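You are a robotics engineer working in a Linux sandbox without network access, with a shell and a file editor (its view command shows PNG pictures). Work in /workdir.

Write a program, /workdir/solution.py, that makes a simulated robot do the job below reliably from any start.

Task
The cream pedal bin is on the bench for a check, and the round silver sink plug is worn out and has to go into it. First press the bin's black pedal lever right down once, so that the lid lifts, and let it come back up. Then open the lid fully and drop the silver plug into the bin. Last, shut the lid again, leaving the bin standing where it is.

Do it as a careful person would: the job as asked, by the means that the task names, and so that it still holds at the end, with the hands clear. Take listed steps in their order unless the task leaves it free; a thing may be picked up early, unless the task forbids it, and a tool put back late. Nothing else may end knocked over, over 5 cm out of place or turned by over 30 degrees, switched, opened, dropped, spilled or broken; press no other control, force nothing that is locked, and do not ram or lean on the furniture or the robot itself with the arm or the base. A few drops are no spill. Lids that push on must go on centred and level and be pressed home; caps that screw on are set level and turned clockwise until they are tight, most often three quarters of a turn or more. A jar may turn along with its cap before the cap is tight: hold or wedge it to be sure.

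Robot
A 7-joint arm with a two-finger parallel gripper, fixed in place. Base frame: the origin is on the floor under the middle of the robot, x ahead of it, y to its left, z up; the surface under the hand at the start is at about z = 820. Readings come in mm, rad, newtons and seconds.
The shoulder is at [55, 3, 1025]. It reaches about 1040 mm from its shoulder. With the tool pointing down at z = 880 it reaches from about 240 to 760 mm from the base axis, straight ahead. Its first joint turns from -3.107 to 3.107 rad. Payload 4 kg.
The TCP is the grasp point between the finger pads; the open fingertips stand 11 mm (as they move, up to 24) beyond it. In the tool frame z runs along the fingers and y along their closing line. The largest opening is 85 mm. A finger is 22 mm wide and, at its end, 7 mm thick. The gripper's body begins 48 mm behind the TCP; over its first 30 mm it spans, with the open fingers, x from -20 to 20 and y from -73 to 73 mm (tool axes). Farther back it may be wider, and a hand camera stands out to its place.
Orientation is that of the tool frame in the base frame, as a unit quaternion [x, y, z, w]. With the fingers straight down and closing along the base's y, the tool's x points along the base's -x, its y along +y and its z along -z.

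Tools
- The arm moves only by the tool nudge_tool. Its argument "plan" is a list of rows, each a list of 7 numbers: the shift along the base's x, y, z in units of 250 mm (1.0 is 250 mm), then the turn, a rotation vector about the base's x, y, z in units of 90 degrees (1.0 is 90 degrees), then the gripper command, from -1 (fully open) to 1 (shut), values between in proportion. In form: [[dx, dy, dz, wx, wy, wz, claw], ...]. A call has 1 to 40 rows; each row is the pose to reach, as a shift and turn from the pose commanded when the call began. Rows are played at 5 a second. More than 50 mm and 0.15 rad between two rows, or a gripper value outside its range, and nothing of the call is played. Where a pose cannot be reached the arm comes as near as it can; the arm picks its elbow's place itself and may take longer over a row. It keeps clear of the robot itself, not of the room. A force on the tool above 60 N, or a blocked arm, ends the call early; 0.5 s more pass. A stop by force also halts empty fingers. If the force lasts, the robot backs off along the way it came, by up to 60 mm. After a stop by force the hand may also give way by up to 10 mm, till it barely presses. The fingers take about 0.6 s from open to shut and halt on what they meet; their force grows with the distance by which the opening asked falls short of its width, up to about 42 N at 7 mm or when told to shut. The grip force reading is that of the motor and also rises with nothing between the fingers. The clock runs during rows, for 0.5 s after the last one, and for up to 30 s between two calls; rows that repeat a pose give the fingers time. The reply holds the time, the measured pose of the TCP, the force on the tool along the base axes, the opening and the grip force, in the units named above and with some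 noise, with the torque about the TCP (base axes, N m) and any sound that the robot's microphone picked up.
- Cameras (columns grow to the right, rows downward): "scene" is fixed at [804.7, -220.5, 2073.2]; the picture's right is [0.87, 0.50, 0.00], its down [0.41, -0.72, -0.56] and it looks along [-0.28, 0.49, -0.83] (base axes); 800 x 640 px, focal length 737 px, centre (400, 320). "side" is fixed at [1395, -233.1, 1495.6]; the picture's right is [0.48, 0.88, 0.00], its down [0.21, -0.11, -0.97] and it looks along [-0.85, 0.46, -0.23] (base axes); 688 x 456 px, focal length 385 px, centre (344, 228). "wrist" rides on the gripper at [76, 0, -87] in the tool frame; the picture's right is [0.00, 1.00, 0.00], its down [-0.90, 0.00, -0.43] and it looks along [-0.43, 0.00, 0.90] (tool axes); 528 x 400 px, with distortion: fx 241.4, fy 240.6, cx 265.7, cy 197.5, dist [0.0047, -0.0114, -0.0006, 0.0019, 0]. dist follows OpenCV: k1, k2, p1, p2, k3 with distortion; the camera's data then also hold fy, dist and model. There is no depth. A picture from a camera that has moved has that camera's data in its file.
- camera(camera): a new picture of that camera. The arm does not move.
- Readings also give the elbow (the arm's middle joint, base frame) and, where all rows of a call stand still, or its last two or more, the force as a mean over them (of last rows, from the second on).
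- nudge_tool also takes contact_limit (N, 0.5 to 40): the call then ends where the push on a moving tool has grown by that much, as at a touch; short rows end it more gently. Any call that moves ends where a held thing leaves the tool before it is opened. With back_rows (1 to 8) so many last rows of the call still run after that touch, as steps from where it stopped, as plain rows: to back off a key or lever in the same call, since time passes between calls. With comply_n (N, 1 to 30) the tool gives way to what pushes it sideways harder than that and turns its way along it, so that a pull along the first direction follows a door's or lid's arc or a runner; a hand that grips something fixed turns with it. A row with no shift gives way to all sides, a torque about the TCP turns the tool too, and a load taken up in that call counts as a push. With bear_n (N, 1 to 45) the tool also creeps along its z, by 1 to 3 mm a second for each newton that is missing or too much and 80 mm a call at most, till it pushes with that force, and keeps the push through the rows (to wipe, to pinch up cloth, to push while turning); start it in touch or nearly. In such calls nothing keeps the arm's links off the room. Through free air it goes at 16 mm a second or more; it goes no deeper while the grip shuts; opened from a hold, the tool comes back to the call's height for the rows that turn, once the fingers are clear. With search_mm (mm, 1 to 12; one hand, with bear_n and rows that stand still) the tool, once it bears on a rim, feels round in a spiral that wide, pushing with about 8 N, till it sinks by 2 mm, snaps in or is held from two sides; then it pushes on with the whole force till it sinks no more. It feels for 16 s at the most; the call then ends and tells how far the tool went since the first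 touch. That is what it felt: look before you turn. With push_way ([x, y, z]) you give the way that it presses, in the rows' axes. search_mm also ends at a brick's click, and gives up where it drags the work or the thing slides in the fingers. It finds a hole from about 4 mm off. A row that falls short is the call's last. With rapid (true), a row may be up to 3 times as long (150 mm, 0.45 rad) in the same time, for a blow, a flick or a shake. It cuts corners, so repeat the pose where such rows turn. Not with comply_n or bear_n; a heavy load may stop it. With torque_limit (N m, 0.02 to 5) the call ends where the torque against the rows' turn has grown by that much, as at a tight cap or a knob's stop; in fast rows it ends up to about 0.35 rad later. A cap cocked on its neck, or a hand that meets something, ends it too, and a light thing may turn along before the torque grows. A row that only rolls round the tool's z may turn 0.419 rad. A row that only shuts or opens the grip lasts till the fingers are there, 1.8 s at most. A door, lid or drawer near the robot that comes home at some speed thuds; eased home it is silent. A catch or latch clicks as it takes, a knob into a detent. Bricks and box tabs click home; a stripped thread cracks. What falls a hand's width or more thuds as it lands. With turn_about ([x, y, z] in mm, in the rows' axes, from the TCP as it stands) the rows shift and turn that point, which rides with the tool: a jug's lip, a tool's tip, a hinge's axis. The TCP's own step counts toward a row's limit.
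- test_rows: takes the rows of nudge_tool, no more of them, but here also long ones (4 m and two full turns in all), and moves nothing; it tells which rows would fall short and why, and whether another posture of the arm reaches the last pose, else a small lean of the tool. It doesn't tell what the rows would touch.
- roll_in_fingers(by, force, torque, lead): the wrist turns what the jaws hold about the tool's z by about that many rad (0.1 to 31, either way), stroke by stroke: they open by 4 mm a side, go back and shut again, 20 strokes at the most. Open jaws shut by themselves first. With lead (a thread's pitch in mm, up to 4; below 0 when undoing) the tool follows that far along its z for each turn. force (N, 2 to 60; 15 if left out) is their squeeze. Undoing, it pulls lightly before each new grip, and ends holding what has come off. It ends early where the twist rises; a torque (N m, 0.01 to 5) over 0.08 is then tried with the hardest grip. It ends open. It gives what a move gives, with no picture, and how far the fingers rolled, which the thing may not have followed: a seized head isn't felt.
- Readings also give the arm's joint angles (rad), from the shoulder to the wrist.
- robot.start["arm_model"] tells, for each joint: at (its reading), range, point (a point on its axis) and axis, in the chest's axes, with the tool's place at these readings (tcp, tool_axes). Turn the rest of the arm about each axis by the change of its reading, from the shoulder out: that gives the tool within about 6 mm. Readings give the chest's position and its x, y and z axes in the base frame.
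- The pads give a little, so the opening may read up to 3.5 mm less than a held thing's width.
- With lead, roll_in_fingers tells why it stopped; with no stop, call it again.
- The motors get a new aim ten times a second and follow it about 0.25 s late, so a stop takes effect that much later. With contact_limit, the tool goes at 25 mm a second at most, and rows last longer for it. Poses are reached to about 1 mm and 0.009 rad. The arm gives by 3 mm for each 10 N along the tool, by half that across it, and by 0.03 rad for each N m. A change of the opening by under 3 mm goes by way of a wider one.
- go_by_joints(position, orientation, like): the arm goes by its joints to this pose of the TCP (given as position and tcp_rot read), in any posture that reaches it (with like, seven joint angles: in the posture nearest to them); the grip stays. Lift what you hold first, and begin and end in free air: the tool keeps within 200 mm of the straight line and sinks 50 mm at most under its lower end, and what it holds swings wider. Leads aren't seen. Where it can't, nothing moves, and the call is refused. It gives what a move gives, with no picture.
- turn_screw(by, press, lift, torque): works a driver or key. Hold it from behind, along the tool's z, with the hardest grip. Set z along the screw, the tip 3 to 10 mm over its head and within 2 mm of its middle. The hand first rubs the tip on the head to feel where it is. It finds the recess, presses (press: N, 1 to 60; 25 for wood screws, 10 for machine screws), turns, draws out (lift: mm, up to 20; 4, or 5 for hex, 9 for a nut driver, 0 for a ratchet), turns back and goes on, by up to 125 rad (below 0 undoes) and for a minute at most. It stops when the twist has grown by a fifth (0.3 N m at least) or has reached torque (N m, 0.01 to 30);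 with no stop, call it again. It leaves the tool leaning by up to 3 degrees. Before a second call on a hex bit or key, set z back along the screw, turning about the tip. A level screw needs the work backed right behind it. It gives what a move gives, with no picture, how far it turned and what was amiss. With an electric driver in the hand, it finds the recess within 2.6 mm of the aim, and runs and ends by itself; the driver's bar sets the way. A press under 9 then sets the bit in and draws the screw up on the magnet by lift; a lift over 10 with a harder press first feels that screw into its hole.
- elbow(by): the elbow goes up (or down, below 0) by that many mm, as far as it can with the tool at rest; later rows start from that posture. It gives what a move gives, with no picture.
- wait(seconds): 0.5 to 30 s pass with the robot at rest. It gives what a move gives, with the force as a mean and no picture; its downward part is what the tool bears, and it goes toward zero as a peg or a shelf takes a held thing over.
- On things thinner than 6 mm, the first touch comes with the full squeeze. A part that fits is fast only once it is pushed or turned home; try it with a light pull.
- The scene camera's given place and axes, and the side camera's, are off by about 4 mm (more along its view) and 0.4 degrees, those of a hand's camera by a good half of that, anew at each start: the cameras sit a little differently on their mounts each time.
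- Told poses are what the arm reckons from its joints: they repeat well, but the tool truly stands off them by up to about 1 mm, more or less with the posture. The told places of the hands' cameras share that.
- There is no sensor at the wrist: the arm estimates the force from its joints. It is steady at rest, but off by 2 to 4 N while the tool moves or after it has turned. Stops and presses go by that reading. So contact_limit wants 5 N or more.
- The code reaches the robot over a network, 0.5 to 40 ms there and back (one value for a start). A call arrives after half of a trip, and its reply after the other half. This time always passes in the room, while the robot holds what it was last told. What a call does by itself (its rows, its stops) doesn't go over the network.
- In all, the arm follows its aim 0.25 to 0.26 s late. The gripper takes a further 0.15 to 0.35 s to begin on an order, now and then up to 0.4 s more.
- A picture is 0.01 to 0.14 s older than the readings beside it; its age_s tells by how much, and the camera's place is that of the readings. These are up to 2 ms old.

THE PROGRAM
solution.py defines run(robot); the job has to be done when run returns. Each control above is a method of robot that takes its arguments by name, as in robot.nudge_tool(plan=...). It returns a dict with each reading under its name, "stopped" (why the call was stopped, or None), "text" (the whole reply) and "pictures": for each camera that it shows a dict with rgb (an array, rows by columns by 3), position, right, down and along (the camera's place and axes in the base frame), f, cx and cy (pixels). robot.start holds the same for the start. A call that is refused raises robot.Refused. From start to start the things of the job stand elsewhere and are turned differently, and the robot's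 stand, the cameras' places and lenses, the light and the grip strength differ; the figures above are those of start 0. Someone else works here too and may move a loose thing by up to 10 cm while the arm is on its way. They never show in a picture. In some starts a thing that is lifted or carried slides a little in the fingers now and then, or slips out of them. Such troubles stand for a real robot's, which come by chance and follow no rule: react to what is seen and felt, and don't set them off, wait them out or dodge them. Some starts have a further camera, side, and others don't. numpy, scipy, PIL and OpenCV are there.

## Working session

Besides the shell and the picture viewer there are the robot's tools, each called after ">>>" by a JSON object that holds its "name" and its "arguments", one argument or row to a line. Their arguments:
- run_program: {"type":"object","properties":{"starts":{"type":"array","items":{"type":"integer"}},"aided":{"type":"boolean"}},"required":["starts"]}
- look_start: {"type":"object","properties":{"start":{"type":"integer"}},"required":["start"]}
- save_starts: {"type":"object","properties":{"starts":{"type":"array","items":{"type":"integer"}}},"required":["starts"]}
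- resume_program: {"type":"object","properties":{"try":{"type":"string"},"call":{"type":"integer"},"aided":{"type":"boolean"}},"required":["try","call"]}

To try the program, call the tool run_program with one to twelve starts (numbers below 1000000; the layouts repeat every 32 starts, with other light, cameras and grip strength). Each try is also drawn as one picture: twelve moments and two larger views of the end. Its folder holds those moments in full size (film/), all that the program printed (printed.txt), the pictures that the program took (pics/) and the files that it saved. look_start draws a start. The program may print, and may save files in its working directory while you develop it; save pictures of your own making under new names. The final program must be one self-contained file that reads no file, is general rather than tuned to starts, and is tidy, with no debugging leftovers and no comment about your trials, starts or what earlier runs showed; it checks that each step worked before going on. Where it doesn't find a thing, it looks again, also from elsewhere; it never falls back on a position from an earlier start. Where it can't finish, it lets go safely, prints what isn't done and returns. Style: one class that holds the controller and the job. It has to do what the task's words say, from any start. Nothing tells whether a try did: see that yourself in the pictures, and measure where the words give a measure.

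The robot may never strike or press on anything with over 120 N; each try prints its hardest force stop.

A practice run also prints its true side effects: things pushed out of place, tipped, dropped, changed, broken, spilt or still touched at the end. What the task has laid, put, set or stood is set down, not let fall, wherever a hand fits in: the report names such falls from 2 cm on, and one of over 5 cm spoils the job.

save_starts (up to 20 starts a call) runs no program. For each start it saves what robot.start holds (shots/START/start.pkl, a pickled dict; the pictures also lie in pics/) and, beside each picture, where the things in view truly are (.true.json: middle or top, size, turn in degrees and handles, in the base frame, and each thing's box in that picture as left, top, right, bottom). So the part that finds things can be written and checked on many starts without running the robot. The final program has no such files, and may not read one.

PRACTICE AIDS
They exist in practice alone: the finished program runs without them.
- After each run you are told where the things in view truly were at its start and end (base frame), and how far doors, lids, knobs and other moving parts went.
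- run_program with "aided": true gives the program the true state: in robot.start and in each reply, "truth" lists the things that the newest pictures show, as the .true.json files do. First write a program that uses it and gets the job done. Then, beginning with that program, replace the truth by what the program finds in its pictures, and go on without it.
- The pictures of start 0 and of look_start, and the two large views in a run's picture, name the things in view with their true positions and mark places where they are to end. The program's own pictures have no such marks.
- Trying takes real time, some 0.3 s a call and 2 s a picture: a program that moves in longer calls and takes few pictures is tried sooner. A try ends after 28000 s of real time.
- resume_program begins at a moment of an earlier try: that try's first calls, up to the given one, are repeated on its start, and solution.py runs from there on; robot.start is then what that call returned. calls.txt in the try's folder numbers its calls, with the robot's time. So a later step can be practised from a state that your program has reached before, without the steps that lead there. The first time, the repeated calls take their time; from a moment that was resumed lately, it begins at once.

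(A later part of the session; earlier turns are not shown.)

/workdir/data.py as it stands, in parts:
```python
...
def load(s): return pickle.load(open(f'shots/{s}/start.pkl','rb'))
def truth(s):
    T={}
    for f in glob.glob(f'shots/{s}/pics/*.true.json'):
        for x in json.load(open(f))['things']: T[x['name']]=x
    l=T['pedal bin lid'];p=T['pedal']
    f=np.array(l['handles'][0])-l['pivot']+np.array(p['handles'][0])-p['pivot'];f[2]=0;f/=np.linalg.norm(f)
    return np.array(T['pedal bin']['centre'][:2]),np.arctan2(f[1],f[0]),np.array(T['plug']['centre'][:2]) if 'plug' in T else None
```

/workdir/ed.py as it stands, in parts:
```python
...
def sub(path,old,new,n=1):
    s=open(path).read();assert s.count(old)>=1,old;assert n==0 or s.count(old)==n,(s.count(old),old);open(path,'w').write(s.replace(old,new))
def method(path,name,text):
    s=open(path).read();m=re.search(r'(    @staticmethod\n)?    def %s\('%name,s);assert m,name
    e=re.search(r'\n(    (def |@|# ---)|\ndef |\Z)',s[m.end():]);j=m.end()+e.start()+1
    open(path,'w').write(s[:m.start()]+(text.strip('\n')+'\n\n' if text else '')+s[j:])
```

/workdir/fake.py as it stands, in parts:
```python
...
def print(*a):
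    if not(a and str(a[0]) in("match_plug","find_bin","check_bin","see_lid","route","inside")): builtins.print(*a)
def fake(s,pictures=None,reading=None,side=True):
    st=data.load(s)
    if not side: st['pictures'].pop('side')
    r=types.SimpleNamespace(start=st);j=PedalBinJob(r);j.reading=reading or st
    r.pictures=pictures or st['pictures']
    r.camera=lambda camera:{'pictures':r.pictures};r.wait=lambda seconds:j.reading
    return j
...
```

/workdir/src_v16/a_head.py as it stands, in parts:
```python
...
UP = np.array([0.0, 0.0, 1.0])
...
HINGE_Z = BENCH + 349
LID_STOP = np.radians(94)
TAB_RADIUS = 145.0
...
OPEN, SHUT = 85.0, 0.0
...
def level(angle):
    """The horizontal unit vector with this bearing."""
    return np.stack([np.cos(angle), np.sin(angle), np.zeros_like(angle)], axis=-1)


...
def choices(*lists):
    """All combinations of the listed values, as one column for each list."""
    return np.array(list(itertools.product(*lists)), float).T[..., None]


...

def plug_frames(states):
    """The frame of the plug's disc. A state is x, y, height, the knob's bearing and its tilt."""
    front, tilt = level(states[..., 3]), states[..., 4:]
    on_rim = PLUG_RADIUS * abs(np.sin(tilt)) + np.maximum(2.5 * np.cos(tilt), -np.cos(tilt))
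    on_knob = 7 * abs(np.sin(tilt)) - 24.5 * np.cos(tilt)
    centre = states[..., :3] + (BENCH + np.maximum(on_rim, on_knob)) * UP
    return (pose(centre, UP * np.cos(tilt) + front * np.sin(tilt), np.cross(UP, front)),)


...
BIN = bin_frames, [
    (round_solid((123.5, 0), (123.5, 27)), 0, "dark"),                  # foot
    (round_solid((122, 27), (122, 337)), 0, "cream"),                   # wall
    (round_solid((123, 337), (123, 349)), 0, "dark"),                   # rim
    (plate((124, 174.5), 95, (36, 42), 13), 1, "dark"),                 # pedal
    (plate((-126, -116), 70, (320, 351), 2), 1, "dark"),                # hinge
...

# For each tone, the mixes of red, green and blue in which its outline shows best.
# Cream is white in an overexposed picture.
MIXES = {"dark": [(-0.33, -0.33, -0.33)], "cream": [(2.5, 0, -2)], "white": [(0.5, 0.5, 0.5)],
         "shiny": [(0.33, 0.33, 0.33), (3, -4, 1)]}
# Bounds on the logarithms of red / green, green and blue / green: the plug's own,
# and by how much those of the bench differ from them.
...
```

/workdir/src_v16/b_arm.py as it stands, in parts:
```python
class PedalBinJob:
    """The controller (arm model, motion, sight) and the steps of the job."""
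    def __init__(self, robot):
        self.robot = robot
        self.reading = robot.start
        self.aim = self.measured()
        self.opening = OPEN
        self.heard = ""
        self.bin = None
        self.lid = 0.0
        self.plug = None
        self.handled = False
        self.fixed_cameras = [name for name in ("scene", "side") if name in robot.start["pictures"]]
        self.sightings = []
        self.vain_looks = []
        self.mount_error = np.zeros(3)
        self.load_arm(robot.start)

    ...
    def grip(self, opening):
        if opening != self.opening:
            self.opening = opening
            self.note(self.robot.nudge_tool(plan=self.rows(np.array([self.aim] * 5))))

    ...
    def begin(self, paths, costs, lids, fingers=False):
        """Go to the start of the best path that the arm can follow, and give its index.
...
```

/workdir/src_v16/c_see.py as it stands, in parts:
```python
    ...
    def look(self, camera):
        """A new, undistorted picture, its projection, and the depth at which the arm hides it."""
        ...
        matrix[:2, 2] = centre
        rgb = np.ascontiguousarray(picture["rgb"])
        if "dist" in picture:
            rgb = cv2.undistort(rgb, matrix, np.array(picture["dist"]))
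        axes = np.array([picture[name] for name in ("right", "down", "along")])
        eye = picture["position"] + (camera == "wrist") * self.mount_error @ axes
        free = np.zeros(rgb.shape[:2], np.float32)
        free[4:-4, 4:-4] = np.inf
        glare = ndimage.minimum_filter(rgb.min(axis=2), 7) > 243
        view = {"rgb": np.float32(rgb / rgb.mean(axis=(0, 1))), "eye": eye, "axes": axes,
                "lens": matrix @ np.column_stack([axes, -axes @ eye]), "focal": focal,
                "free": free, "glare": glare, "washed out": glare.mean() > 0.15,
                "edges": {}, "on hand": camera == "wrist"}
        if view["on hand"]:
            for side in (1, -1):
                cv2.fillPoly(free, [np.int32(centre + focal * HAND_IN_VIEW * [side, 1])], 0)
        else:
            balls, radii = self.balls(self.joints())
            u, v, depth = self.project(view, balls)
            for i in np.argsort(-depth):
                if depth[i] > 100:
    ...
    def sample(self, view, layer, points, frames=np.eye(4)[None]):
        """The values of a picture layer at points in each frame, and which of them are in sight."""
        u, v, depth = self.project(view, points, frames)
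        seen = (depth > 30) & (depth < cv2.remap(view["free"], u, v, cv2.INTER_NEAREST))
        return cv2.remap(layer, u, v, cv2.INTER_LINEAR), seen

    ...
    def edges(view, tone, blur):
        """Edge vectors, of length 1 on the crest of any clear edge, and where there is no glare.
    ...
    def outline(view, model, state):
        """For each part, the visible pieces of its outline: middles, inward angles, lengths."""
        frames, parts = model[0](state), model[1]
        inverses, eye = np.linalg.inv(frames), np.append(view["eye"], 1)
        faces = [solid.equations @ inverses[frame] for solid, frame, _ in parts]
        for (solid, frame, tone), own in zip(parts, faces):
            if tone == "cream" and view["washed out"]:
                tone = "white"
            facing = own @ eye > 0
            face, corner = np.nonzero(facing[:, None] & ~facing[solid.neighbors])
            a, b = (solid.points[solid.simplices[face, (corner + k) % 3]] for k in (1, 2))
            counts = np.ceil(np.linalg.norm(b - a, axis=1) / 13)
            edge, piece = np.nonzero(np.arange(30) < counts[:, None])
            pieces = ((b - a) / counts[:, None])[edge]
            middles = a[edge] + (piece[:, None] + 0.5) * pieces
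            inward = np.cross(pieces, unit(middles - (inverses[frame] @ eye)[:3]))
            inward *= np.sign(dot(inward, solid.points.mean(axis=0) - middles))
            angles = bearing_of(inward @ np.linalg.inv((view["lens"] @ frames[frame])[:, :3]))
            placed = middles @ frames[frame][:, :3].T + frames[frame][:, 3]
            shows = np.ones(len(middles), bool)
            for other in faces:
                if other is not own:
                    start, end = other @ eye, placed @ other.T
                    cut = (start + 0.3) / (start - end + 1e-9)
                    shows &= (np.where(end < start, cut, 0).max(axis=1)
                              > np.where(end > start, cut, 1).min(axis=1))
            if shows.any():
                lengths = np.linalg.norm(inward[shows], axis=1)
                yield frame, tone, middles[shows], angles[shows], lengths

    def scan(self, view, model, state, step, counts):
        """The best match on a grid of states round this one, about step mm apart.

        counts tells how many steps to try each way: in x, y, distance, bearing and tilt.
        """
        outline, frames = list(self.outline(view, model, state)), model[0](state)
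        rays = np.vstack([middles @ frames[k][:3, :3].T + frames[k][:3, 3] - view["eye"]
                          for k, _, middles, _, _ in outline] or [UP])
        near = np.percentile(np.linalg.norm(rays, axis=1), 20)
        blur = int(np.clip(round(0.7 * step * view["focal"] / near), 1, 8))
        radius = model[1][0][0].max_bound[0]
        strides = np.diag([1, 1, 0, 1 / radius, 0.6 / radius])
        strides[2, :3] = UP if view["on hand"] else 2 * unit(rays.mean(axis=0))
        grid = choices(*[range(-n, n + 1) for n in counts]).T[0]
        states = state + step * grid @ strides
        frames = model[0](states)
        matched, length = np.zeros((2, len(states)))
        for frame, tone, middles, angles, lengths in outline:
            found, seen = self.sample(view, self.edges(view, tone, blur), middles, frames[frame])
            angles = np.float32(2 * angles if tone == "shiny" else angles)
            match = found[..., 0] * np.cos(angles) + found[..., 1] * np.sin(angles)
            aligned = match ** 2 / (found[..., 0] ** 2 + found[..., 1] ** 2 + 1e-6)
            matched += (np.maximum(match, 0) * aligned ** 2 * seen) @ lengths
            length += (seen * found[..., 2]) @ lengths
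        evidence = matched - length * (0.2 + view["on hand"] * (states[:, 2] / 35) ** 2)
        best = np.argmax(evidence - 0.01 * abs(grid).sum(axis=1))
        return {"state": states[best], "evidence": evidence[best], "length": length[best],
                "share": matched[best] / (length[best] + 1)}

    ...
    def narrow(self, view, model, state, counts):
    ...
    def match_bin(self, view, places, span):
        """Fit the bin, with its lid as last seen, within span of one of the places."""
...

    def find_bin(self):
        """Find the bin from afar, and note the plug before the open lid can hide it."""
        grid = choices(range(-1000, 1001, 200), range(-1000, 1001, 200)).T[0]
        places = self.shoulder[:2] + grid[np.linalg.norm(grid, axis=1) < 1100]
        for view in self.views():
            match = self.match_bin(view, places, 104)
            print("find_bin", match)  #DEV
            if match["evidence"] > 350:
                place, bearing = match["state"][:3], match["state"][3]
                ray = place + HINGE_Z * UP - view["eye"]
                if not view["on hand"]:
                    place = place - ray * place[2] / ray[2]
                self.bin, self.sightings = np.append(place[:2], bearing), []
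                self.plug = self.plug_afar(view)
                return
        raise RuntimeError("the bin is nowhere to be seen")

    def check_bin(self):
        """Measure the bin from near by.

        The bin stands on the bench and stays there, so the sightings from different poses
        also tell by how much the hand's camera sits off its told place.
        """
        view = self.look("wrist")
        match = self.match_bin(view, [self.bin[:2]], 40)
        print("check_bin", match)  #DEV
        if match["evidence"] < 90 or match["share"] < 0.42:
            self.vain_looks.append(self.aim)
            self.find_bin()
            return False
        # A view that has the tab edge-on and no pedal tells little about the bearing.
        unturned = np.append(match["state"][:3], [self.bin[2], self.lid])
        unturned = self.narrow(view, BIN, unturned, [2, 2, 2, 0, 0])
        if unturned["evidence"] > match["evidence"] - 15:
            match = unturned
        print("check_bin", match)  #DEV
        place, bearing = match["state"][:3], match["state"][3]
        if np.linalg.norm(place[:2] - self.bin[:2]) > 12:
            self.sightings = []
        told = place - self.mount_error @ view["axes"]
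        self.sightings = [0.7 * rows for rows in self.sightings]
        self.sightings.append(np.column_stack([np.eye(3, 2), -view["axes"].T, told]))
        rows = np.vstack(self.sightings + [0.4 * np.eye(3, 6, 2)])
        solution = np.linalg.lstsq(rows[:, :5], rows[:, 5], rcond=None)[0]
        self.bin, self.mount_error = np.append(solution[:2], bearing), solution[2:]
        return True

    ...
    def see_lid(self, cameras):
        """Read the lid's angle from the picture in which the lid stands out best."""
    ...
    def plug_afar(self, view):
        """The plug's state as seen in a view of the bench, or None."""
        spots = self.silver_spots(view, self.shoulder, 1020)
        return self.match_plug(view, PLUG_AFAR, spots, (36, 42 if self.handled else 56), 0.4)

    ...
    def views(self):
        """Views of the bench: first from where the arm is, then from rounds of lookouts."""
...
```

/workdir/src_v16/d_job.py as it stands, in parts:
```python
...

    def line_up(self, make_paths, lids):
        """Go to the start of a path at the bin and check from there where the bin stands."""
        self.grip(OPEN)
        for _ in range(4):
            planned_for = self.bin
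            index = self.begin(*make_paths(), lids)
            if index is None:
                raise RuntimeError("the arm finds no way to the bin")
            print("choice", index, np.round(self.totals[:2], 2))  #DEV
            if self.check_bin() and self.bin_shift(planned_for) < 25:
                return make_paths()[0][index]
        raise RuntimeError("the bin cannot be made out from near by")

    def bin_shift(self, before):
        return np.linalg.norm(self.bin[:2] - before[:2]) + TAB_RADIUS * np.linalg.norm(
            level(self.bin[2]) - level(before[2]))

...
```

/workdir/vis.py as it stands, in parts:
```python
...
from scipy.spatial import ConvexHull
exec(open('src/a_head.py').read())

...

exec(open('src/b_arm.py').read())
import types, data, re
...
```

```bash
cd /workdir && cat > wset.py <<'EOF'
"""all wrist pictures of the bin from whole runs, with true state"""
from fake import *
import json
def items():
    out=[]
    for d in sorted(glob.glob('runs/0*_start*')):
        n=int(d[5:8]);s=int(d.split('start')[1])
        if n not in(10,12,19,20,27,28,29,31,32,33) or s==1079: continue
        c,b,_=data.truth(1024+s%32);fs=sorted(glob.glob(d+'/pics/*wrist.json'))[1:];opened=False
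        for i,f in enumerate(fs):
            k=json.load(open(f));z=k['position'][2]
            if i and (z<1200 or k['along'][2]<-.85): continue
            kind='check'
            if z>1400 and not opened: opened=True;kind='lid'
            last=i==len(fs)-1 and s!=3026 and opened
            out.append((f,np.array([*c,0,b,LID_STOP*(opened and not last)]),'lid' if last else kind))
    return out
J={}
def job(f,gain=1):
    if not J: J[0]=fake(0)
    j=J[0];P=json.load(open(f));P['position']=np.array(P['position']);P['rgb']=np.uint8(np.clip(cv2.imread(f[:-4]+'png')[...,::-1]*np.array(gain,float),0,255))
    j.robot.pictures={'wrist':P};j.mount_error=np.zeros(3);j.sightings=[];return j
EOF
cat > t34.py <<'EOF'
"""share at the true place under different cream mixes"""
from wset import *
import fake as F
from multiprocessing import Pool
V={'now':None,'cream':[(2.5,0,-2)],'white':[(.5,.5,.5)],'both':[(2.5,0,-2),(.33,.33,.33)],'green':[(0,3,-2)],'g+c':[(2.5,0,-2),(-1,3,-1)]}
def one(a):
    (f,ts,kind),gain=a;j=job(f,gain);out=[]
    for name,mix in V.items():
        F.MIXES['cream']=mix or V['cream'];view=j.look('wrist')
        if mix: view['washed out']=False
        m=j.narrow(view,BIN,ts,[1,1,1,0,0]);out.append((m['share'],m['evidence'],np.linalg.norm((m['state']-ts)[:3])))
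    return f,gain,kind,view['glare'].mean(),np.array(out)
if __name__=='__main__':
    I=items();print(len(I))
    with Pool(2) as P: R=P.map(one,[(i,1) for i in I]+[(i,1.35) for i in I[::3]])
    pickle.dump(R,open('v/t34.pkl','wb'));np.set_printoptions(precision=2)
    for g in(1,1.35):
        A=np.array([r[4] for r in R if r[1]==g]);print('gain',g,len(A))
        for k,n in enumerate(V): print(' %-6s'%n,np.percentile(A[:,k,0],[0,1,5,25,50]),'below .45:',(A[:,k,0]<.45).sum(),'err',np.percentile(A[:,k,2],[50,95,99]))
    for r in sorted([r for r in R if r[1]==1],key=lambda r:r[4][0,0])[:22]: print(r[0][5:-11],r[2],'%.2f'%r[3],r[4][:,0])
EOF
time python t34.py
```

```text
457
gain 1 457
 now    [0.   0.33 0.52 0.66 0.72] below .45: 12 err [3.57 7.41 9.75]
 cream  [0.   0.29 0.47 0.66 0.73] below .45: 22 err [ 3.64  8.26 12.81]
 white  [0.   0.45 0.55 0.66 0.72] below .45: 5 err [3.54 7.48 9.05]
 both   [0.   0.34 0.56 0.69 0.74] below .45: 11 err [ 3.57  7.37 10.17]
 green  [0.   0.38 0.56 0.69 0.74] below .45: 10 err [3.57 7.3  9.75]
 g+c    [0.   0.34 0.56 0.7  0.74] below .45: 9 err [ 3.57  7.32 10.17]
gain 1.35 153
 now    [0.   0.34 0.46 0.61 0.67] below .45: 8 err [3.91 7.91 9.36]
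 cream  [0.   0.28 0.35 0.47 0.59] below .45: 34 err [ 4.3   9.63 11.19]
 white  [0.   0.41 0.53 0.62 0.68] below .45: 2 err [3.67 7.56 9.1 ]
 both   [0.   0.36 0.45 0.59 0.67] below .45: 10 err [ 3.77  8.2  11.92]
 green  [0.   0.35 0.43 0.58 0.64] below .45: 9 err [3.77 7.89 8.5 ]
 g+c    [0.   0.35 0.43 0.58 0.67] below .45: 11 err [3.81 7.89 8.83]
010_start0/pics/180 check 0.00 [0. 0. 0. 0. 0. 0.]
010_start0/pics/253 check 0.00 [0. 0. 0. 0. 0. 0.]
010_start0/pics/317 check 0.00 [0. 0. 0. 0. 0. 0.]
010_start0/pics/363 check 0.00 [0. 0. 0. 0. 0. 0.]
032_start3026/pics/111 check 0.09 [0.28 0.28 0.46 0.29 0.37 0.3 ]
032_start3026/pics/095 check 0.02 [0.36 0.36 0.45 0.42 0.49 0.47]
032_start3026/pics/035 check 0.08 [0.37 0.37 0.63 0.55 0.57 0.55]
032_start3026/pics/087 check 0.02 [0.38 0.38 0.61 0.54 0.53 0.52]
032_start3026/pics/103 check 0.00 [0.4  0.4  0.57 0.52 0.56 0.54]
020_start27/pics/047 lid 0.05 [0.42 0.42 0.75 0.63 0.78 0.74]
033_start3038/pics/049 lid 0.00 [0.43 0.43 0.7  0.6  0.79 0.73]
033_start3038/pics/038 check 0.02 [0.45 0.45 0.73 0.57 0.77 0.67]
033_start3038/pics/093 lid 0.01 [0.46 0.46 0.65 0.58 0.66 0.62]
031_start3018/pics/080 check 0.08 [0.47 0.47 0.46 0.46 0.46 0.46]
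029_start2026/pics/080 check 0.00 [0.47 0.47 0.45 0.46 0.46 0.46]
019_start141/pics/120 lid 0.01 [0.48 0.48 0.65 0.59 0.64 0.61]
027_start73/pics/080 check 0.10 [0.48 0.48 0.58 0.58 0.59 0.58]
028_start1095/pics/047 lid 0.00 [0.5  0.5  0.74 0.7  0.76 0.76]
028_start23/pics/090 lid 0.43 [0.5  0.36 0.5  0.54 0.54 0.54]
019_start130/pics/080 check 0.00 [0.5  0.5  0.48 0.5  0.49 0.5 ]
028_start23/pics/079 check 0.27 [0.51 0.3  0.51 0.41 0.4  0.41]
012_start42/pics/081 check 0.00 [0.51 0.51 0.49 0.49 0.48 0.49]
real	4m4.260s
user	7m45.730s
sys	0m10.258s
```

```bash
cd /workdir && python - <<'EOF'
from ed import *
p='src/a_head.py'
sub(p,'''# For each tone, the mixes of red, green and blue in which its outline shows best.
# Cream is white in an overexposed picture.
MIXES = {"dark": [(-0.33, -0.33, -0.33)], "cream": [(2.5, 0, -2)], "white": [(0.5, 0.5, 0.5)],
         "shiny": [(0.33, 0.33, 0.33), (3, -4, 1)]}
''','''# For each tone, the mixes of red, green and blue in which its outline shows best.
MIXES = {"dark": [(-0.33, -0.33, -0.33)], "cream": [(2.5, 0, -2)], "white": [(0.5, 0.5, 0.5)],
         "shiny": [(0.33, 0.33, 0.33), (3, -4, 1)]}
''')
p='src/c_see.py'
sub(p,'''        glare = ndimage.minimum_filter(rgb.min(axis=2), 7) > 243
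''','')
sub(p,'''                "free": free, "glare": glare, "washed out": glare.mean() > 0.15,
''','''                "free": free, "glare": ndimage.minimum_filter(rgb.min(axis=2), 7) > 243,
''')
sub(p,'''            if tone == "cream" and view["washed out"]:
                tone = "white"
''','')
sub(p,'''            found, seen = self.sample(view, self.edges(view, tone, blur), middles, frames[frame])
            angles = np.float32(2 * angles if tone == "shiny" else angles)
            match = found[..., 0] * np.cos(angles) + found[..., 1] * np.sin(angles)
            aligned = match ** 2 / (found[..., 0] ** 2 + found[..., 1] ** 2 + 1e-6)
            matched += (np.maximum(match, 0) * aligned ** 2 * seen) @ lengths
            length += (seen * found[..., 2]) @ lengths
''','''            fits, clear = self.on_edges(view, tone, blur, middles, angles, frames[frame])
            if tone == "cream":
                # Where the picture is overexposed, cream looks white.
                white, _ = self.on_edges(view, "white", blur, middles, angles, frames[frame])
                fits = np.maximum(fits, white)
            matched += fits @ lengths
            length += clear @ lengths
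''')
sub(p,'''    def scan(self, view, model, state, step, counts):
''','''    def on_edges(self, view, tone, blur, middles, angles, frames):
        """How well pieces of an outline fit the picture's edges, and which are in clear sight."""
        found, seen = self.sample(view, self.edges(view, tone, blur), middles, frames)
        angles = np.float32(2 * angles if tone == "shiny" else angles)
        inward = found[..., 0] * np.cos(angles) + found[..., 1] * np.sin(angles)
        aligned = inward ** 2 / (found[..., 0] ** 2 + found[..., 1] ** 2 + 1e-6)
        return np.maximum(inward, 0) * aligned ** 2 * seen, seen * found[..., 2]

    def scan(self, view, model, state, step, counts):
''')
EOF
sed -i 's/if n not in(10,12/if n not in(12/' wset.py
cat > t35.py <<'EOF'
"""full match_bin / see_lid on the wrist set; also with a wrong prior (bin moved)"""
from wset import *
from multiprocessing import Pool
def one(a):
    (f,ts,kind),gain,off=a;j=job(f,gain);rng=np.random.default_rng(len(f)+int(f[-14:-11])+int(ts[0]))
    j.bin=np.r_[ts[:2]+off*level(rng.uniform(0,7))[:2],ts[3]];j.lid=ts[4]
    if kind=='check':
        m=j.match_bin(j.look('wrist'),[j.bin[:2]],40);return f,gain,off,kind,m['share'],m['evidence'],err(m['state'],ts)
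    j.lid=-1;ok=j.see_lid(['wrist']);return f,gain,off,kind,ok,np.degrees(j.lid),np.degrees(ts[4])
if __name__=='__main__':
    I=items();C=[i for i in I if i[2]=='check']
    with Pool(2) as P: R=P.map(one,[(i,1,3) for i in I]+[(i,1.35,3) for i in I[::4]]+[(i,1,100) for i in C[::4]],chunksize=4)
    pickle.dump(R,open('v/t35.pkl','wb'));np.set_printoptions(precision=2)
    for g,o in((1,3),(1.35,3),(1,100)):
        A=[r for r in R if r[1:4]==(g,o,'check')];acc=[r for r in A if r[4]>=.42 and r[5]>=90]
        print('gain',g,'off',o,len(A),'accepted',len(acc),np.percentile([r[4] for r in A],[0,1,5,50,95]))
        for r in A:
            wrong=np.linalg.norm(r[6][:3])>12 or abs(r[6][3])>4;a=r[4]>=.42 and r[5]>=90
            if (a and wrong) or (o==3 and r[4]<.5): print('  ',r[0][5:-11],'%.2f %.0f'%r[4:6],r[6].round(0))
        A=[r for r in R if r[1:4]==(g,o,'lid')];print(' lid',len(A),[(r[0][5:-11],r[4],round(r[5]),round(r[6])) for r in A if abs(r[5]-r[6])>1])
EOF
time timeout 3000 python t35.py
```

```text
gain 1 off 3 270 accepted 270 [0.47 0.54 0.58 0.75 0.82]
   028_start1095/pics/081 0.61 357 [-6.  7. -8. -2.  0.]
   032_start3026/pics/111 0.47 203 [-8.  0. -5. -2.  0.]
 lid 167 [('019_start147/pics/047', True, 90, 94)]
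gain 1.35 off 3 67 accepted 67 [0.51 0.52 0.58 0.71 0.77]
 lid 43 [('028_start23/pics/047', False, -57, 94)]
gain 1 off 100 68 accepted 17 [0.03 0.03 0.05 0.23 0.78]
   019_start143/pics/081 0.60 168 [ -6.   1.  -2. 119.   0.]
   027_start81/pics/043 0.78 526 [-5.  9.  0. -6.  0.]
   029_start2022/pics/044 0.51 243 [  5. -20.  -2.  -2.   0.]
   031_start3009/pics/037 0.80 572 [ 1. -1.  2.  6.  0.]
   031_start3018/pics/037 0.68 492 [   2.    6.    2. -142.    0.]
   032_start3027/pics/036 0.52 251 [ -1. -21.  -4.  11.   0.]
   033_start3031/pics/036 0.75 379 [ 1.  1. -3.  5.  0.]
 lid 0 []
real	3m56.869s
user	7m25.344s
sys	0m11.739s
```

```bash
cd /workdir && python - <<'EOF'
from ed import *
p='src/a_head.py'
sub(p,'''def plug_frames(states):
''','''def bin_shift(a, b):
    """How far the tab moves at most between two places of the bin (x, y and bearing)."""
    return np.linalg.norm(a[:2] - b[:2]) + TAB_RADIUS * np.linalg.norm(level(a[2]) - level(b[2]))


def plug_frames(states):
''')
sub('src/b_arm.py','''        self.bin = None
''','''        self.bin = None
        self.bin_afar = None
''')
p='src/c_see.py'
method(p,'find_bin','''
    def find_bin(self):
        """Find the bin from afar, and note the plug before the open lid can hide it.

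        Sightings from near by are kept as long as the bin is seen not to have moved.
        """
        grid = choices(range(-1000, 1001, 200), range(-1000, 1001, 200)).T[0]
        places = self.shoulder[:2] + grid[np.linalg.norm(grid, axis=1) < 1100]
        for view in self.views():
            match = self.match_bin(view, places, 104)
            print("find_bin", match)  #DEV
            if match["evidence"] > 350:
                place, bearing = match["state"][:3], match["state"][3]
                ray = place + HINGE_Z * UP - view["eye"]
                if not view["on hand"]:
                    place = place - ray * place[2] / ray[2]
                before, self.bin_afar = self.bin_afar, np.append(place[:2], bearing)
                if (not self.sightings or bin_shift(self.bin_afar, before) > 6
                        or bin_shift(self.bin_afar, self.bin) > 45):
                    self.bin, self.sightings = self.bin_afar, []
                self.plug = self.plug_afar(view)
                return
        raise RuntimeError("the bin is nowhere to be seen")
''')
sub(p,'''        """Measure the bin from near by.
''','''        """Measure the bin from near by, or else from afar. True if its place is known well.
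''')
sub(p,'''        if match["evidence"] < 90 or match["share"] < 0.42:
            self.vain_looks.append(self.aim)
            self.find_bin()
            return False
''','''        astray = np.linalg.norm(match["state"][:2] - self.bin[:2]) > 50
        if match["evidence"] < 90 or match["share"] < 0.42 or astray:
            self.vain_looks.append(self.aim)
            self.find_bin()
            return bool(self.sightings)
''')
p='src/d_job.py'
method(p,'bin_shift','')
method(p,'line_up','''
    def line_up(self, make_paths, lids):
        """Go to the start of a path at the bin and check from there where the bin stands."""
        self.grip(OPEN)
        for _ in range(5):
            planned_for = self.bin
            index = self.begin(*make_paths(), lids)
            print("choice", index, np.round(self.totals[:2], 2))  #DEV
            if index is None:
                self.find_bin()
            elif self.check_bin() and bin_shift(self.bin, planned_for) < 25:
                return make_paths()[0][index]
        raise RuntimeError("the arm finds no way to the bin" if index is None
                           else "the bin cannot be made out from near by")
''')
EOF
grep -n "ray = place" src/c_see.py; cat t27.py; sh mk.sh; time python t33.py | cut -c1-150
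```

```text
176:                ray = place + HINGE_Z * UP - view["eye"]
"""first look on all saved starts"""
from fake import *
from multiprocessing import Pool
def one(s):
    j=fake(s);xy,b,p=data.truth(s);v=j.look('scene')
    grid = choices(range(-1000, 1001, 200), range(-1000, 1001, 200)).T[0]
    m=j.match_bin(v,j.shoulder[:2]+grid[np.linalg.norm(grid,axis=1)<1100],104)
    place=m['state'][:3];ray=place+HINGE_Z*UP-v['eye'];place=place-ray*place[2]/ray[2]
    j.bin=np.r_[xy,b];q=j.plug_afar(v)
    vis=any(x['name']=='plug' for x in __import__('json').load(open(f'shots/{s}/pics/000_scene.true.json'))['things'])
    return s,v['glare'].mean(),m['evidence'],np.linalg.norm(place[:2]-xy),abs(err(m['state'],np.r_[xy,0,b,0])[3]),vis,None if q is None else -1 if p is None else np.linalg.norm(q[:2]-p),j.best,q
if __name__=='__main__':
    with Pool(2) as P: R=P.map(one,[s for s in data.starts() if s>=1000 or s in(23,113)])
    pickle.dump(R,open('/tmp/first.pkl','wb'))
    print(len(R),'glare',sorted(round(r[1],2) for r in R)[-5:]);print('ev',sorted((round(r[2]),r[0]) for r in R)[:6]);print('xy',sorted((round(r[3]),r[0]) for r in R)[-6:]);print('deg',sorted((round(r[4]),r[0]) for r in R)[-8:])
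    print('plug ok',sum(r[6] is not None and 0<=r[6]<35 for r in R),'hidden',[r[0] for r in R if r[6] is None and not r[5]],'missed',[r[0] for r in R if r[6] is None and r[5]],'false',[(r[0],round(r[6]),round(r[7]),r[8]) for r in R if r[6] is not None and not 0<=r[6]<35])
    print('plug err',sorted(round(r[6]) for r in R if r[6] is not None)[-10:])
010_start0   [0.0/0.0] sc68 si68 sc0 si0 [0.0/0.5] wr94 sc94 [0.0/-0.2] wr0 sc0
010_start11   [0.0/0.2] sc68 si68 sc0 si0 [0.0/0.0] wr94 sc94 [0.0/0.0] wr0 sc0
010_start9   [0.0/0.2] sc69 si69 sc0 si0 [0.0/2.3] wr94 sc94 [0.0/0.2] wr0 sc0
011_start9   [0.0/0.0] sc70 si69 sc0 si0 [0.0/1.2] wr94 sc94 [0.0/-0.2] wr0 sc0
012_start32   [0.0/-0.5] sc68 si68 sc0 si0 [0.0/-0.5] wr94 sc94 [0.0/-0.2] wr0 sc0
012_start38   [0.7/0.7] sc68 si69 sc0 si0 [0.7/0.9] wr94 sc94 [0.7/0.7] wr0 sc0
012_start40   [0.0/-0.2] sc69 si68 sc0 si0 [0.0/0.2] wr94 sc94 [0.0/0.0] wr0 sc0
012_start42   [0.0/0.2] sc68 si68 sc0 si0 [0.0/0.9] wr94 sc94 [-1.4/-1.4] wr0 sc0
012_start43   [0.0/-0.2] sc69 si69 sc0 si0 [2.1/0.0] wr94 sc94 [-0.2/-0.2] wr0 sc0
012_start44   [0.0/0.5] sc68 si69 sc0 si0 [0.0/-1.6] wr94 sc94 [0.5/0.5] wr0 sc0
013_start34 T [-0.1/0.1] sc67 sc0 [-0.1/0.4] wr86 sc85 [-0.1/-1.3] wr94 sc94 [-0.1/-0.1] wr0 sc0
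013_start36 T [-0.1/0.1] sc68 sc0 [-0.1/-0.1] wr87 sc86 [-0.0/1.1] [-0.0/0.7] [-0.0/0.2] [-0.0/0.4] [-0.0/-0.5] wr0 sc0
013_start45 T [-0.2/-0.2] [-0.2/-0.2] sc68 sc0 [-0.2/-0.5] wr87 sc87 [-0.2/0.8] [-0.2/0.3] [-0.2/0.5] [-0.2/0.3] [-0.2/0.5] wr0 sc0
013_start51 T [0.4/0.1] sc69 sc0 [0.4/0.4] wr87 sc87 [0.4/0.6] [0.4/1.5] [0.4/1.3] [0.4/0.6] [0.4/0.4] wr0 sc0
016_start66 T [-0.1/-0.1] wr94 sc94
016_start72 T [-1.2/-1.2] wr94 sc94
016_start80 T [-0.1/0.1] wr94 sc94
016_start82 T [-0.3/0.1] wr94 sc94
017_start67 T [-0.4/-0.2] wr94 sc94
017_start68 T [0.1/0.1] wr94 sc94
017_start70 T [-1.0/1.8] [-1.0/0.4] wr94 sc94
017_start74 T [-0.5/2.5] wr94 sc94
017_start76 T [0.0/0.7] wr94 sc94
017_start82 T [-0.3/1.5] wr94 sc94
018_start65 T [-0.3/0.8] wr94 sc94
018_start67 T [-0.4/-0.7] wr94 sc94
018_start68 T [0.1/0.4] wr94 sc94
018_start71 T [0.1/0.1] wr94 sc94
019_start130   [0.0/0.0] sc68 si70 sc0 si0 [0.0/0.0] wr94 sc94 [0.0/0.2] wr0 sc0
019_start133   [0.0/0.0] sc68 si68 sc0 si0 [0.0/1.6] wr94 sc94 [0.0/0.0] wr0 sc0
019_start141   [0.0/0.5] sc69 si68 sc0 si0 [0.0/-0.5] wr94 sc94 [0.5/0.5] wr0 sc0
019_start142   [0.0/-0.2] sc68 si68 sc0 si0 [0.0/0.2] wr94 sc94 [0.0/0.2] wr0 sc0
019_start143   [-0.9/-0.9] sc69 si69 sc0 si0 [-0.9/0.5] wr94 sc94 [-0.9/-0.9] wr0 sc0
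019_start144   [0.0/0.2] sc68 si69 sc0 si0 [0.0/-1.9] wr94 sc94 [0.7/0.7] wr0 sc0
019_start145   [0.9/0.9] sc68 si68 sc0 si0 [0.9/-0.9] wr94 sc94 [0.9/0.9] wr0 sc0
019_start147   [0.0/-0.5] sc68 si68 sc0 si0 [0.0/-0.5] wr94 sc94 [-0.5/-0.5] wr0 sc0
027_start1011 T [0.4/-0.1] sc68 si68 sc0 si0 [0.4/-0.2] wr94 sc94 [0.1/0.1] wr0 sc0
027_start1014 T [-0.2/-0.2] sc68 si68 sc0 si0 [-0.2/-0.4] wr94 sc94 [-0.1/0.1] wr0 sc0
027_start1022 T [0.3/0.3] sc69 si69 sc0 si0 [0.3/0.1] wr94 sc94 [-0.5/-0.5] wr0 sc0
027_start1094 T [0.4/0.4] sc68 si69 sc0 si0 [0.3/0.1] wr94 sc94 [0.4/0.2] wr0 sc0
027_start113 T [-0.4/-0.2] sc68 si68 sc0 si0 [-0.3/-0.3] wr94 sc94 [0.2/0.2] wr0 sc0
027_start23 T [-0.1/-0.1] sc69 si68 sc0 si0 [-0.3/-0.0] wr94 sc94 [-0.3/-0.3] wr0 sc0
027_start73 T [-0.0/0.2] sc69 si68 sc0 si0 [-0.0/0.4] wr94 sc94 [-0.1/-0.3] wr0 sc0
027_start81 T [0.3/0.3] sc69 si69 sc0 si9 [0.4/-1.0] wr94 sc94 [0.5/0.5] wr0 sc0
028_start1021   [0.0/0.2] sc71 si69 sc0 si0 [0.0/0.5] wr94 sc94 [0.0/0.0] wr0 sc0
028_start1046   [0.0/0.7] sc68 si69 sc0 si0 [0.0/0.7] wr94 sc94 [0.7/0.7] wr0 sc0
028_start1070   [0.0/0.2] sc68 si68 sc0 si0 [0.0/0.2] wr94 sc94 [0.0/0.2] wr0 sc0
028_start1079   [9.7/9.7] [9.7/9.7] sc69 si69 sc0 si0 [9.7/9.5] wr94 sc94 [9.7/9.5] wr0 sc0
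028_start1082   [0.0/-0.7] sc69 si68 sc0 si0 [0.0/-1.2] wr94 sc94 [-0.5/-0.5] wr0 sc0
028_start1095   [0.0/0.2] sc69 si68 sc0 si0 [0.0/0.0] wr94 sc94 [0.0/-1.4] wr0 sc0
028_start1115   [0.0/0.2] sc69 si69 sc0 si0 [0.0/0.0] wr94 sc94 [-0.5/-0.5] wr0 sc0
028_start23   [0.0/0.0] sc69 si68 sc0 si0 [0.0/0.2] wr94 sc94 [-1.4/-1.4] wr0 sc0
030_start67 T [-0.4/-2.1] wr94 sc94
030_start68 T [0.1/0.4] wr94 sc94
030_start71 T [0.1/-0.6] wr94 sc94
030_start74 T [-0.5/2.5] [-0.5/2.5] wr94 sc94 [0.3/0.3]
real	5m4.335s
user	9m44.237s
sys	0m5.232s
```

```bash
cd /workdir && cat > t36.py <<'EOF'
"""false bins"""
from fake import *
from multiprocessing import Pool
def one(a):
    s,cam=a
    j=fake(s);xy,b,p=data.truth(s)
    if cam not in j.robot.pictures: return 0,s,cam,0,0
    v=j.look(cam)
    grid = choices(range(-1000, 1001, 200), range(-1000, 1001, 200)).T[0];P=j.shoulder[:2]+grid[np.linalg.norm(grid,axis=1)<1100]
    m=j.match_bin(v,P[abs(P-xy).max(1)>330],104)
    return round(m['evidence']),s,cam,round(m['share'],2),round(np.linalg.norm(m['state'][:2]-xy))
if __name__=='__main__':
    with Pool(2) as P: R=P.map(one,[(s,c) for s in range(1024,1056,2) for c in('scene','side')])
    print(sorted(R)[-8:])
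EOF
python t36.py; python t27.py
```

```text
[(223, 1052, 'side', np.float64(0.31), 1625), (225, 1046, 'side', np.float64(0.49), 1403), (272, 1030, 'side', np.float64(0.34), 1568), (303, 1024, 'side', np.float64(0.57), 1232), (314, 1048, 'side', np.float64(0.39), 1094), (316, 1036, 'scene', np.float64(0.46), 974), (352, 1044, 'scene', np.float64(0.4), 787), (383, 1036, 'side', np.float64(0.38), 912)]
121 glare [np.float64(0.07), np.float64(0.08), np.float64(0.09), np.float64(0.1), np.float64(0.51)]
ev [(533, 113), (720, 1053), (724, 1031), (733, 1095), (752, 1071), (808, 1070)]
xy [(17, 1043), (17, 1046), (18, 1058), (19, 1026), (20, 1004), (21, 1019)]
deg [(1, 1082), (1, 1084), (1, 1085), (1, 1098), (1, 1102), (1, 1107), (1, 1117), (10, 1079)]
plug ok 116 hidden [] missed [113, 1021, 1046, 1082, 1115] false []
plug err [16, 17, 17, 18, 18, 18, 19, 19, 22, 27]
```

```bash
cd /workdir && python - <<'EOF'
from ed import *
sub('src/c_see.py','match["evidence"] > 350','match["evidence"] > 430')
EOF
cat > x_fb.py <<'EOF'
_find=PedalBinJob.find_bin
def find(self):
    first=self.bin is None;_find(self)
    if first:
        self.bin=self.bin_afar=self.bin+np.r_[100*level(self.bin[2]+1.0)[:2],0]
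    print('BIN',self.bin,len(self.sightings))
PedalBinJob.find_bin=find
_mb=PedalBinJob.match_bin
def mb(self,view,places,span):
    m=_mb(self,view,places,span)
    if span==40 and getattr(self,'blind',0): m['share']=0.1
    return m
PedalBinJob.match_bin=mb
_pp=PedalBinJob.press_pedal
def pp(self): _pp(self);self.blind=1
PedalBinJob.press_pedal=pp
EOF
sh mk.sh x_fb.py
```

```text
(no output)
```

>>> {"name": "run_program", "arguments": {
  "starts": [3026,74,1079,113],
  "aided": true
}}

```text
start 3026: the program ran to its end; ended at 200 s after 92 calls; force stops 0; side effects: none; picture: runs/034_start3026/film.png
truly, at the start (base frame, mm): pedal middle [512.0, 207.0, 859.0], turned to -0.0 degrees (shut 0.0, open 6.0); pedal bin lid middle [637.0, 126.0, 1183.0], turned to -0.0 degrees (shut 0.0, open 94.0); plug middle [443.0, 480.0, 833.0], turned -140.0 degrees; pedal bin middle [638.0, 125.0, 992.0], turned -123.0 degrees; weed killer sachet middle [580.0, -240.0, 823.0], turned 13.0 degrees
truly, at the end (base frame, mm): pedal middle [513.0, 207.0, 859.0], turned to -0.0 degrees (shut 0.0, open 6.0); pedal bin lid middle [637.0, 126.0, 1183.0], turned to -0.0 degrees (shut 0.0, open 94.0); plug middle [634.0, 124.0, 857.0], turned -172.0 degrees; pedal bin middle [638.0, 125.0, 992.0], turned -123.0 degrees
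truly, parts that move: pedal turns from 0 (shut) to 6 (open) degrees: -0 at the start, -0 to 6.5 on the way, -0 at the end; pedal bin lid turns from 0 (shut) to 94 (open) degrees: -0 at the start, -0 to 94 on the way, -0 at the end; spares drawer slides from 0 (shut) to 340 (open) mm: 0 at the start, 0 to 0 on the way, 0 at the end; check scale tare button slides from 0 (shut) to 2 (open) mm: -0 at the start, -0 to -0 on the way, -0 at the end
Done. cpu 50

start 74: the program ran to its end; ended at 242 s after 116 calls; force stops 0; side effects: none; picture: runs/034_start74/film.png
truly, at the start (base frame, mm): pedal middle [639.0, -98.0, 859.0], turned to -0.0 degrees (shut 0.0, open 6.0); pedal bin lid middle [743.0, 8.0, 1183.0], turned to -0.0 degrees (shut 0.0, open 94.0); plug middle [417.0, 380.0, 833.0], turned -116.0 degrees; pedal bin middle [744.0, 9.0, 992.0], turned -44.0 degrees
truly, at the end (base frame, mm): pedal middle [639.0, -98.0, 859.0], turned to -0.0 degrees (shut 0.0, open 6.0); pedal bin lid middle [743.0, 8.0, 1183.0], turned to -0.0 degrees (shut 0.0, open 94.0); plug middle [747.0, 10.0, 857.0], turned -177.0 degrees; pedal bin middle [744.0, 9.0, 992.0], turned -44.0 degrees
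truly, parts that move: pedal turns from 0 (shut) to 6 (open) degrees: -0 at the start, -0 to 6.5 on the way, -0 at the end; pedal bin lid turns from 0 (shut) to 94 (open) degrees: -0 at the start, -0 to 94 on the way, -0 at the end; tool drawer slides from 0 (shut) to 340 (open) mm: 0 at the start, 0 to 0 on the way, 0 at the end; spares drawer slides from 0 (shut) to 340 (open) mm: 0 at the start, 0 to 0 on the way, 0 at the end; check scale tare button slides from 0 (shut) to 2 (open) mm: -0 at the start, -0 to -0 on the way, -0 at the end
Done. cpu 52

start 1079: the program ran to its end; ended at 167 s after 73 calls; force stops 0; side effects: none; picture: runs/034_start1079/film.png
truly, at the start (base frame, mm): pedal middle [388.0, -413.0, 859.0], turned to -0.0 degrees (shut 0.0, open 6.0); pedal bin lid middle [528.0, -465.0, 1183.0], turned to -0.0 degrees (shut 0.0, open 94.0); plug middle [751.0, -314.0, 833.0], turned -34.0 degrees; pedal bin middle [529.0, -465.0, 992.0], turned -110.0 degrees
truly, at the end (base frame, mm): pedal middle [388.0, -414.0, 859.0], turned to -0.0 degrees (shut 0.0, open 6.0); pedal bin lid middle [528.0, -465.0, 1183.0], turned to -0.0 degrees (shut 0.0, open 94.0); plug middle [751.0, -314.0, 833.0], turned -34.0 degrees; pedal bin middle [529.0, -465.0, 992.0], turned -110.0 degrees
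truly, parts that move: pedal turns from 0 (shut) to 6 (open) degrees: -0 at the start, -0 to 6.5 on the way, -0 at the end; pedal bin lid turns from 0 (shut) to 94 (open) degrees: -0 at the start, -0 to 68.2 on the way, -0 at the end; spares drawer slides from 0 (shut) to 340 (open) mm: 0 at the start, 0 to 0 on the way, 0 at the end; tool drawer slides from 0 (shut) to 340 (open) mm: 0 at the start, 0 to 0 on the way, 0 at the end
Stopped: the bin cannot be made out from near by. cpu 70
Not done: open the lid, drop the plug into the bin, shut the lid. cpu 70

start 113: the program ran to its end; ended at 220 s after 104 calls; force stops 0; side effects: none; picture: runs/034_start113/film.png
truly, at the start (base frame, mm): pedal middle [658.0, 56.0, 859.0], turned to -0.0 degrees (shut 0.0, open 6.0); pedal bin lid middle [704.0, -86.0, 1183.0], turned to -0.0 degrees (shut 0.0, open 94.0); plug middle [298.0, 105.0, 833.0], turned 1.0 degrees; pedal bin middle [704.0, -87.0, 992.0], turned -162.0 degrees; spares drawer middle [412.0, 68.0, 701.0], slid to 0.0 (shut 0.0, open 340.0)
truly, at the end (base frame, mm): pedal middle [659.0, 56.0, 859.0], turned to -0.0 degrees (shut 0.0, open 6.0); pedal bin lid middle [704.0, -86.0, 1183.0], turned to -0.0 degrees (shut 0.0, open 94.0); plug middle [702.0, -81.0, 857.0], turned -121.0 degrees; pedal bin middle [704.0, -87.0, 992.0], turned -162.0 degrees
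truly, parts that move: pedal turns from 0 (shut) to 6 (open) degrees: -0 at the start, -0 to 6.5 on the way, -0 at the end; pedal bin lid turns from 0 (shut) to 94 (open) degrees: -0 at the start, -0 to 94 on the way, -0 at the end; spares drawer slides from 0 (shut) to 340 (open) mm: 0 at the start, 0 to 0 on the way, 0 at the end; check scale tare button slides from 0 (shut) to 2 (open) mm: -0 at the start, -0 to -0 on the way, -0 at the end
Done. cpu 53
```

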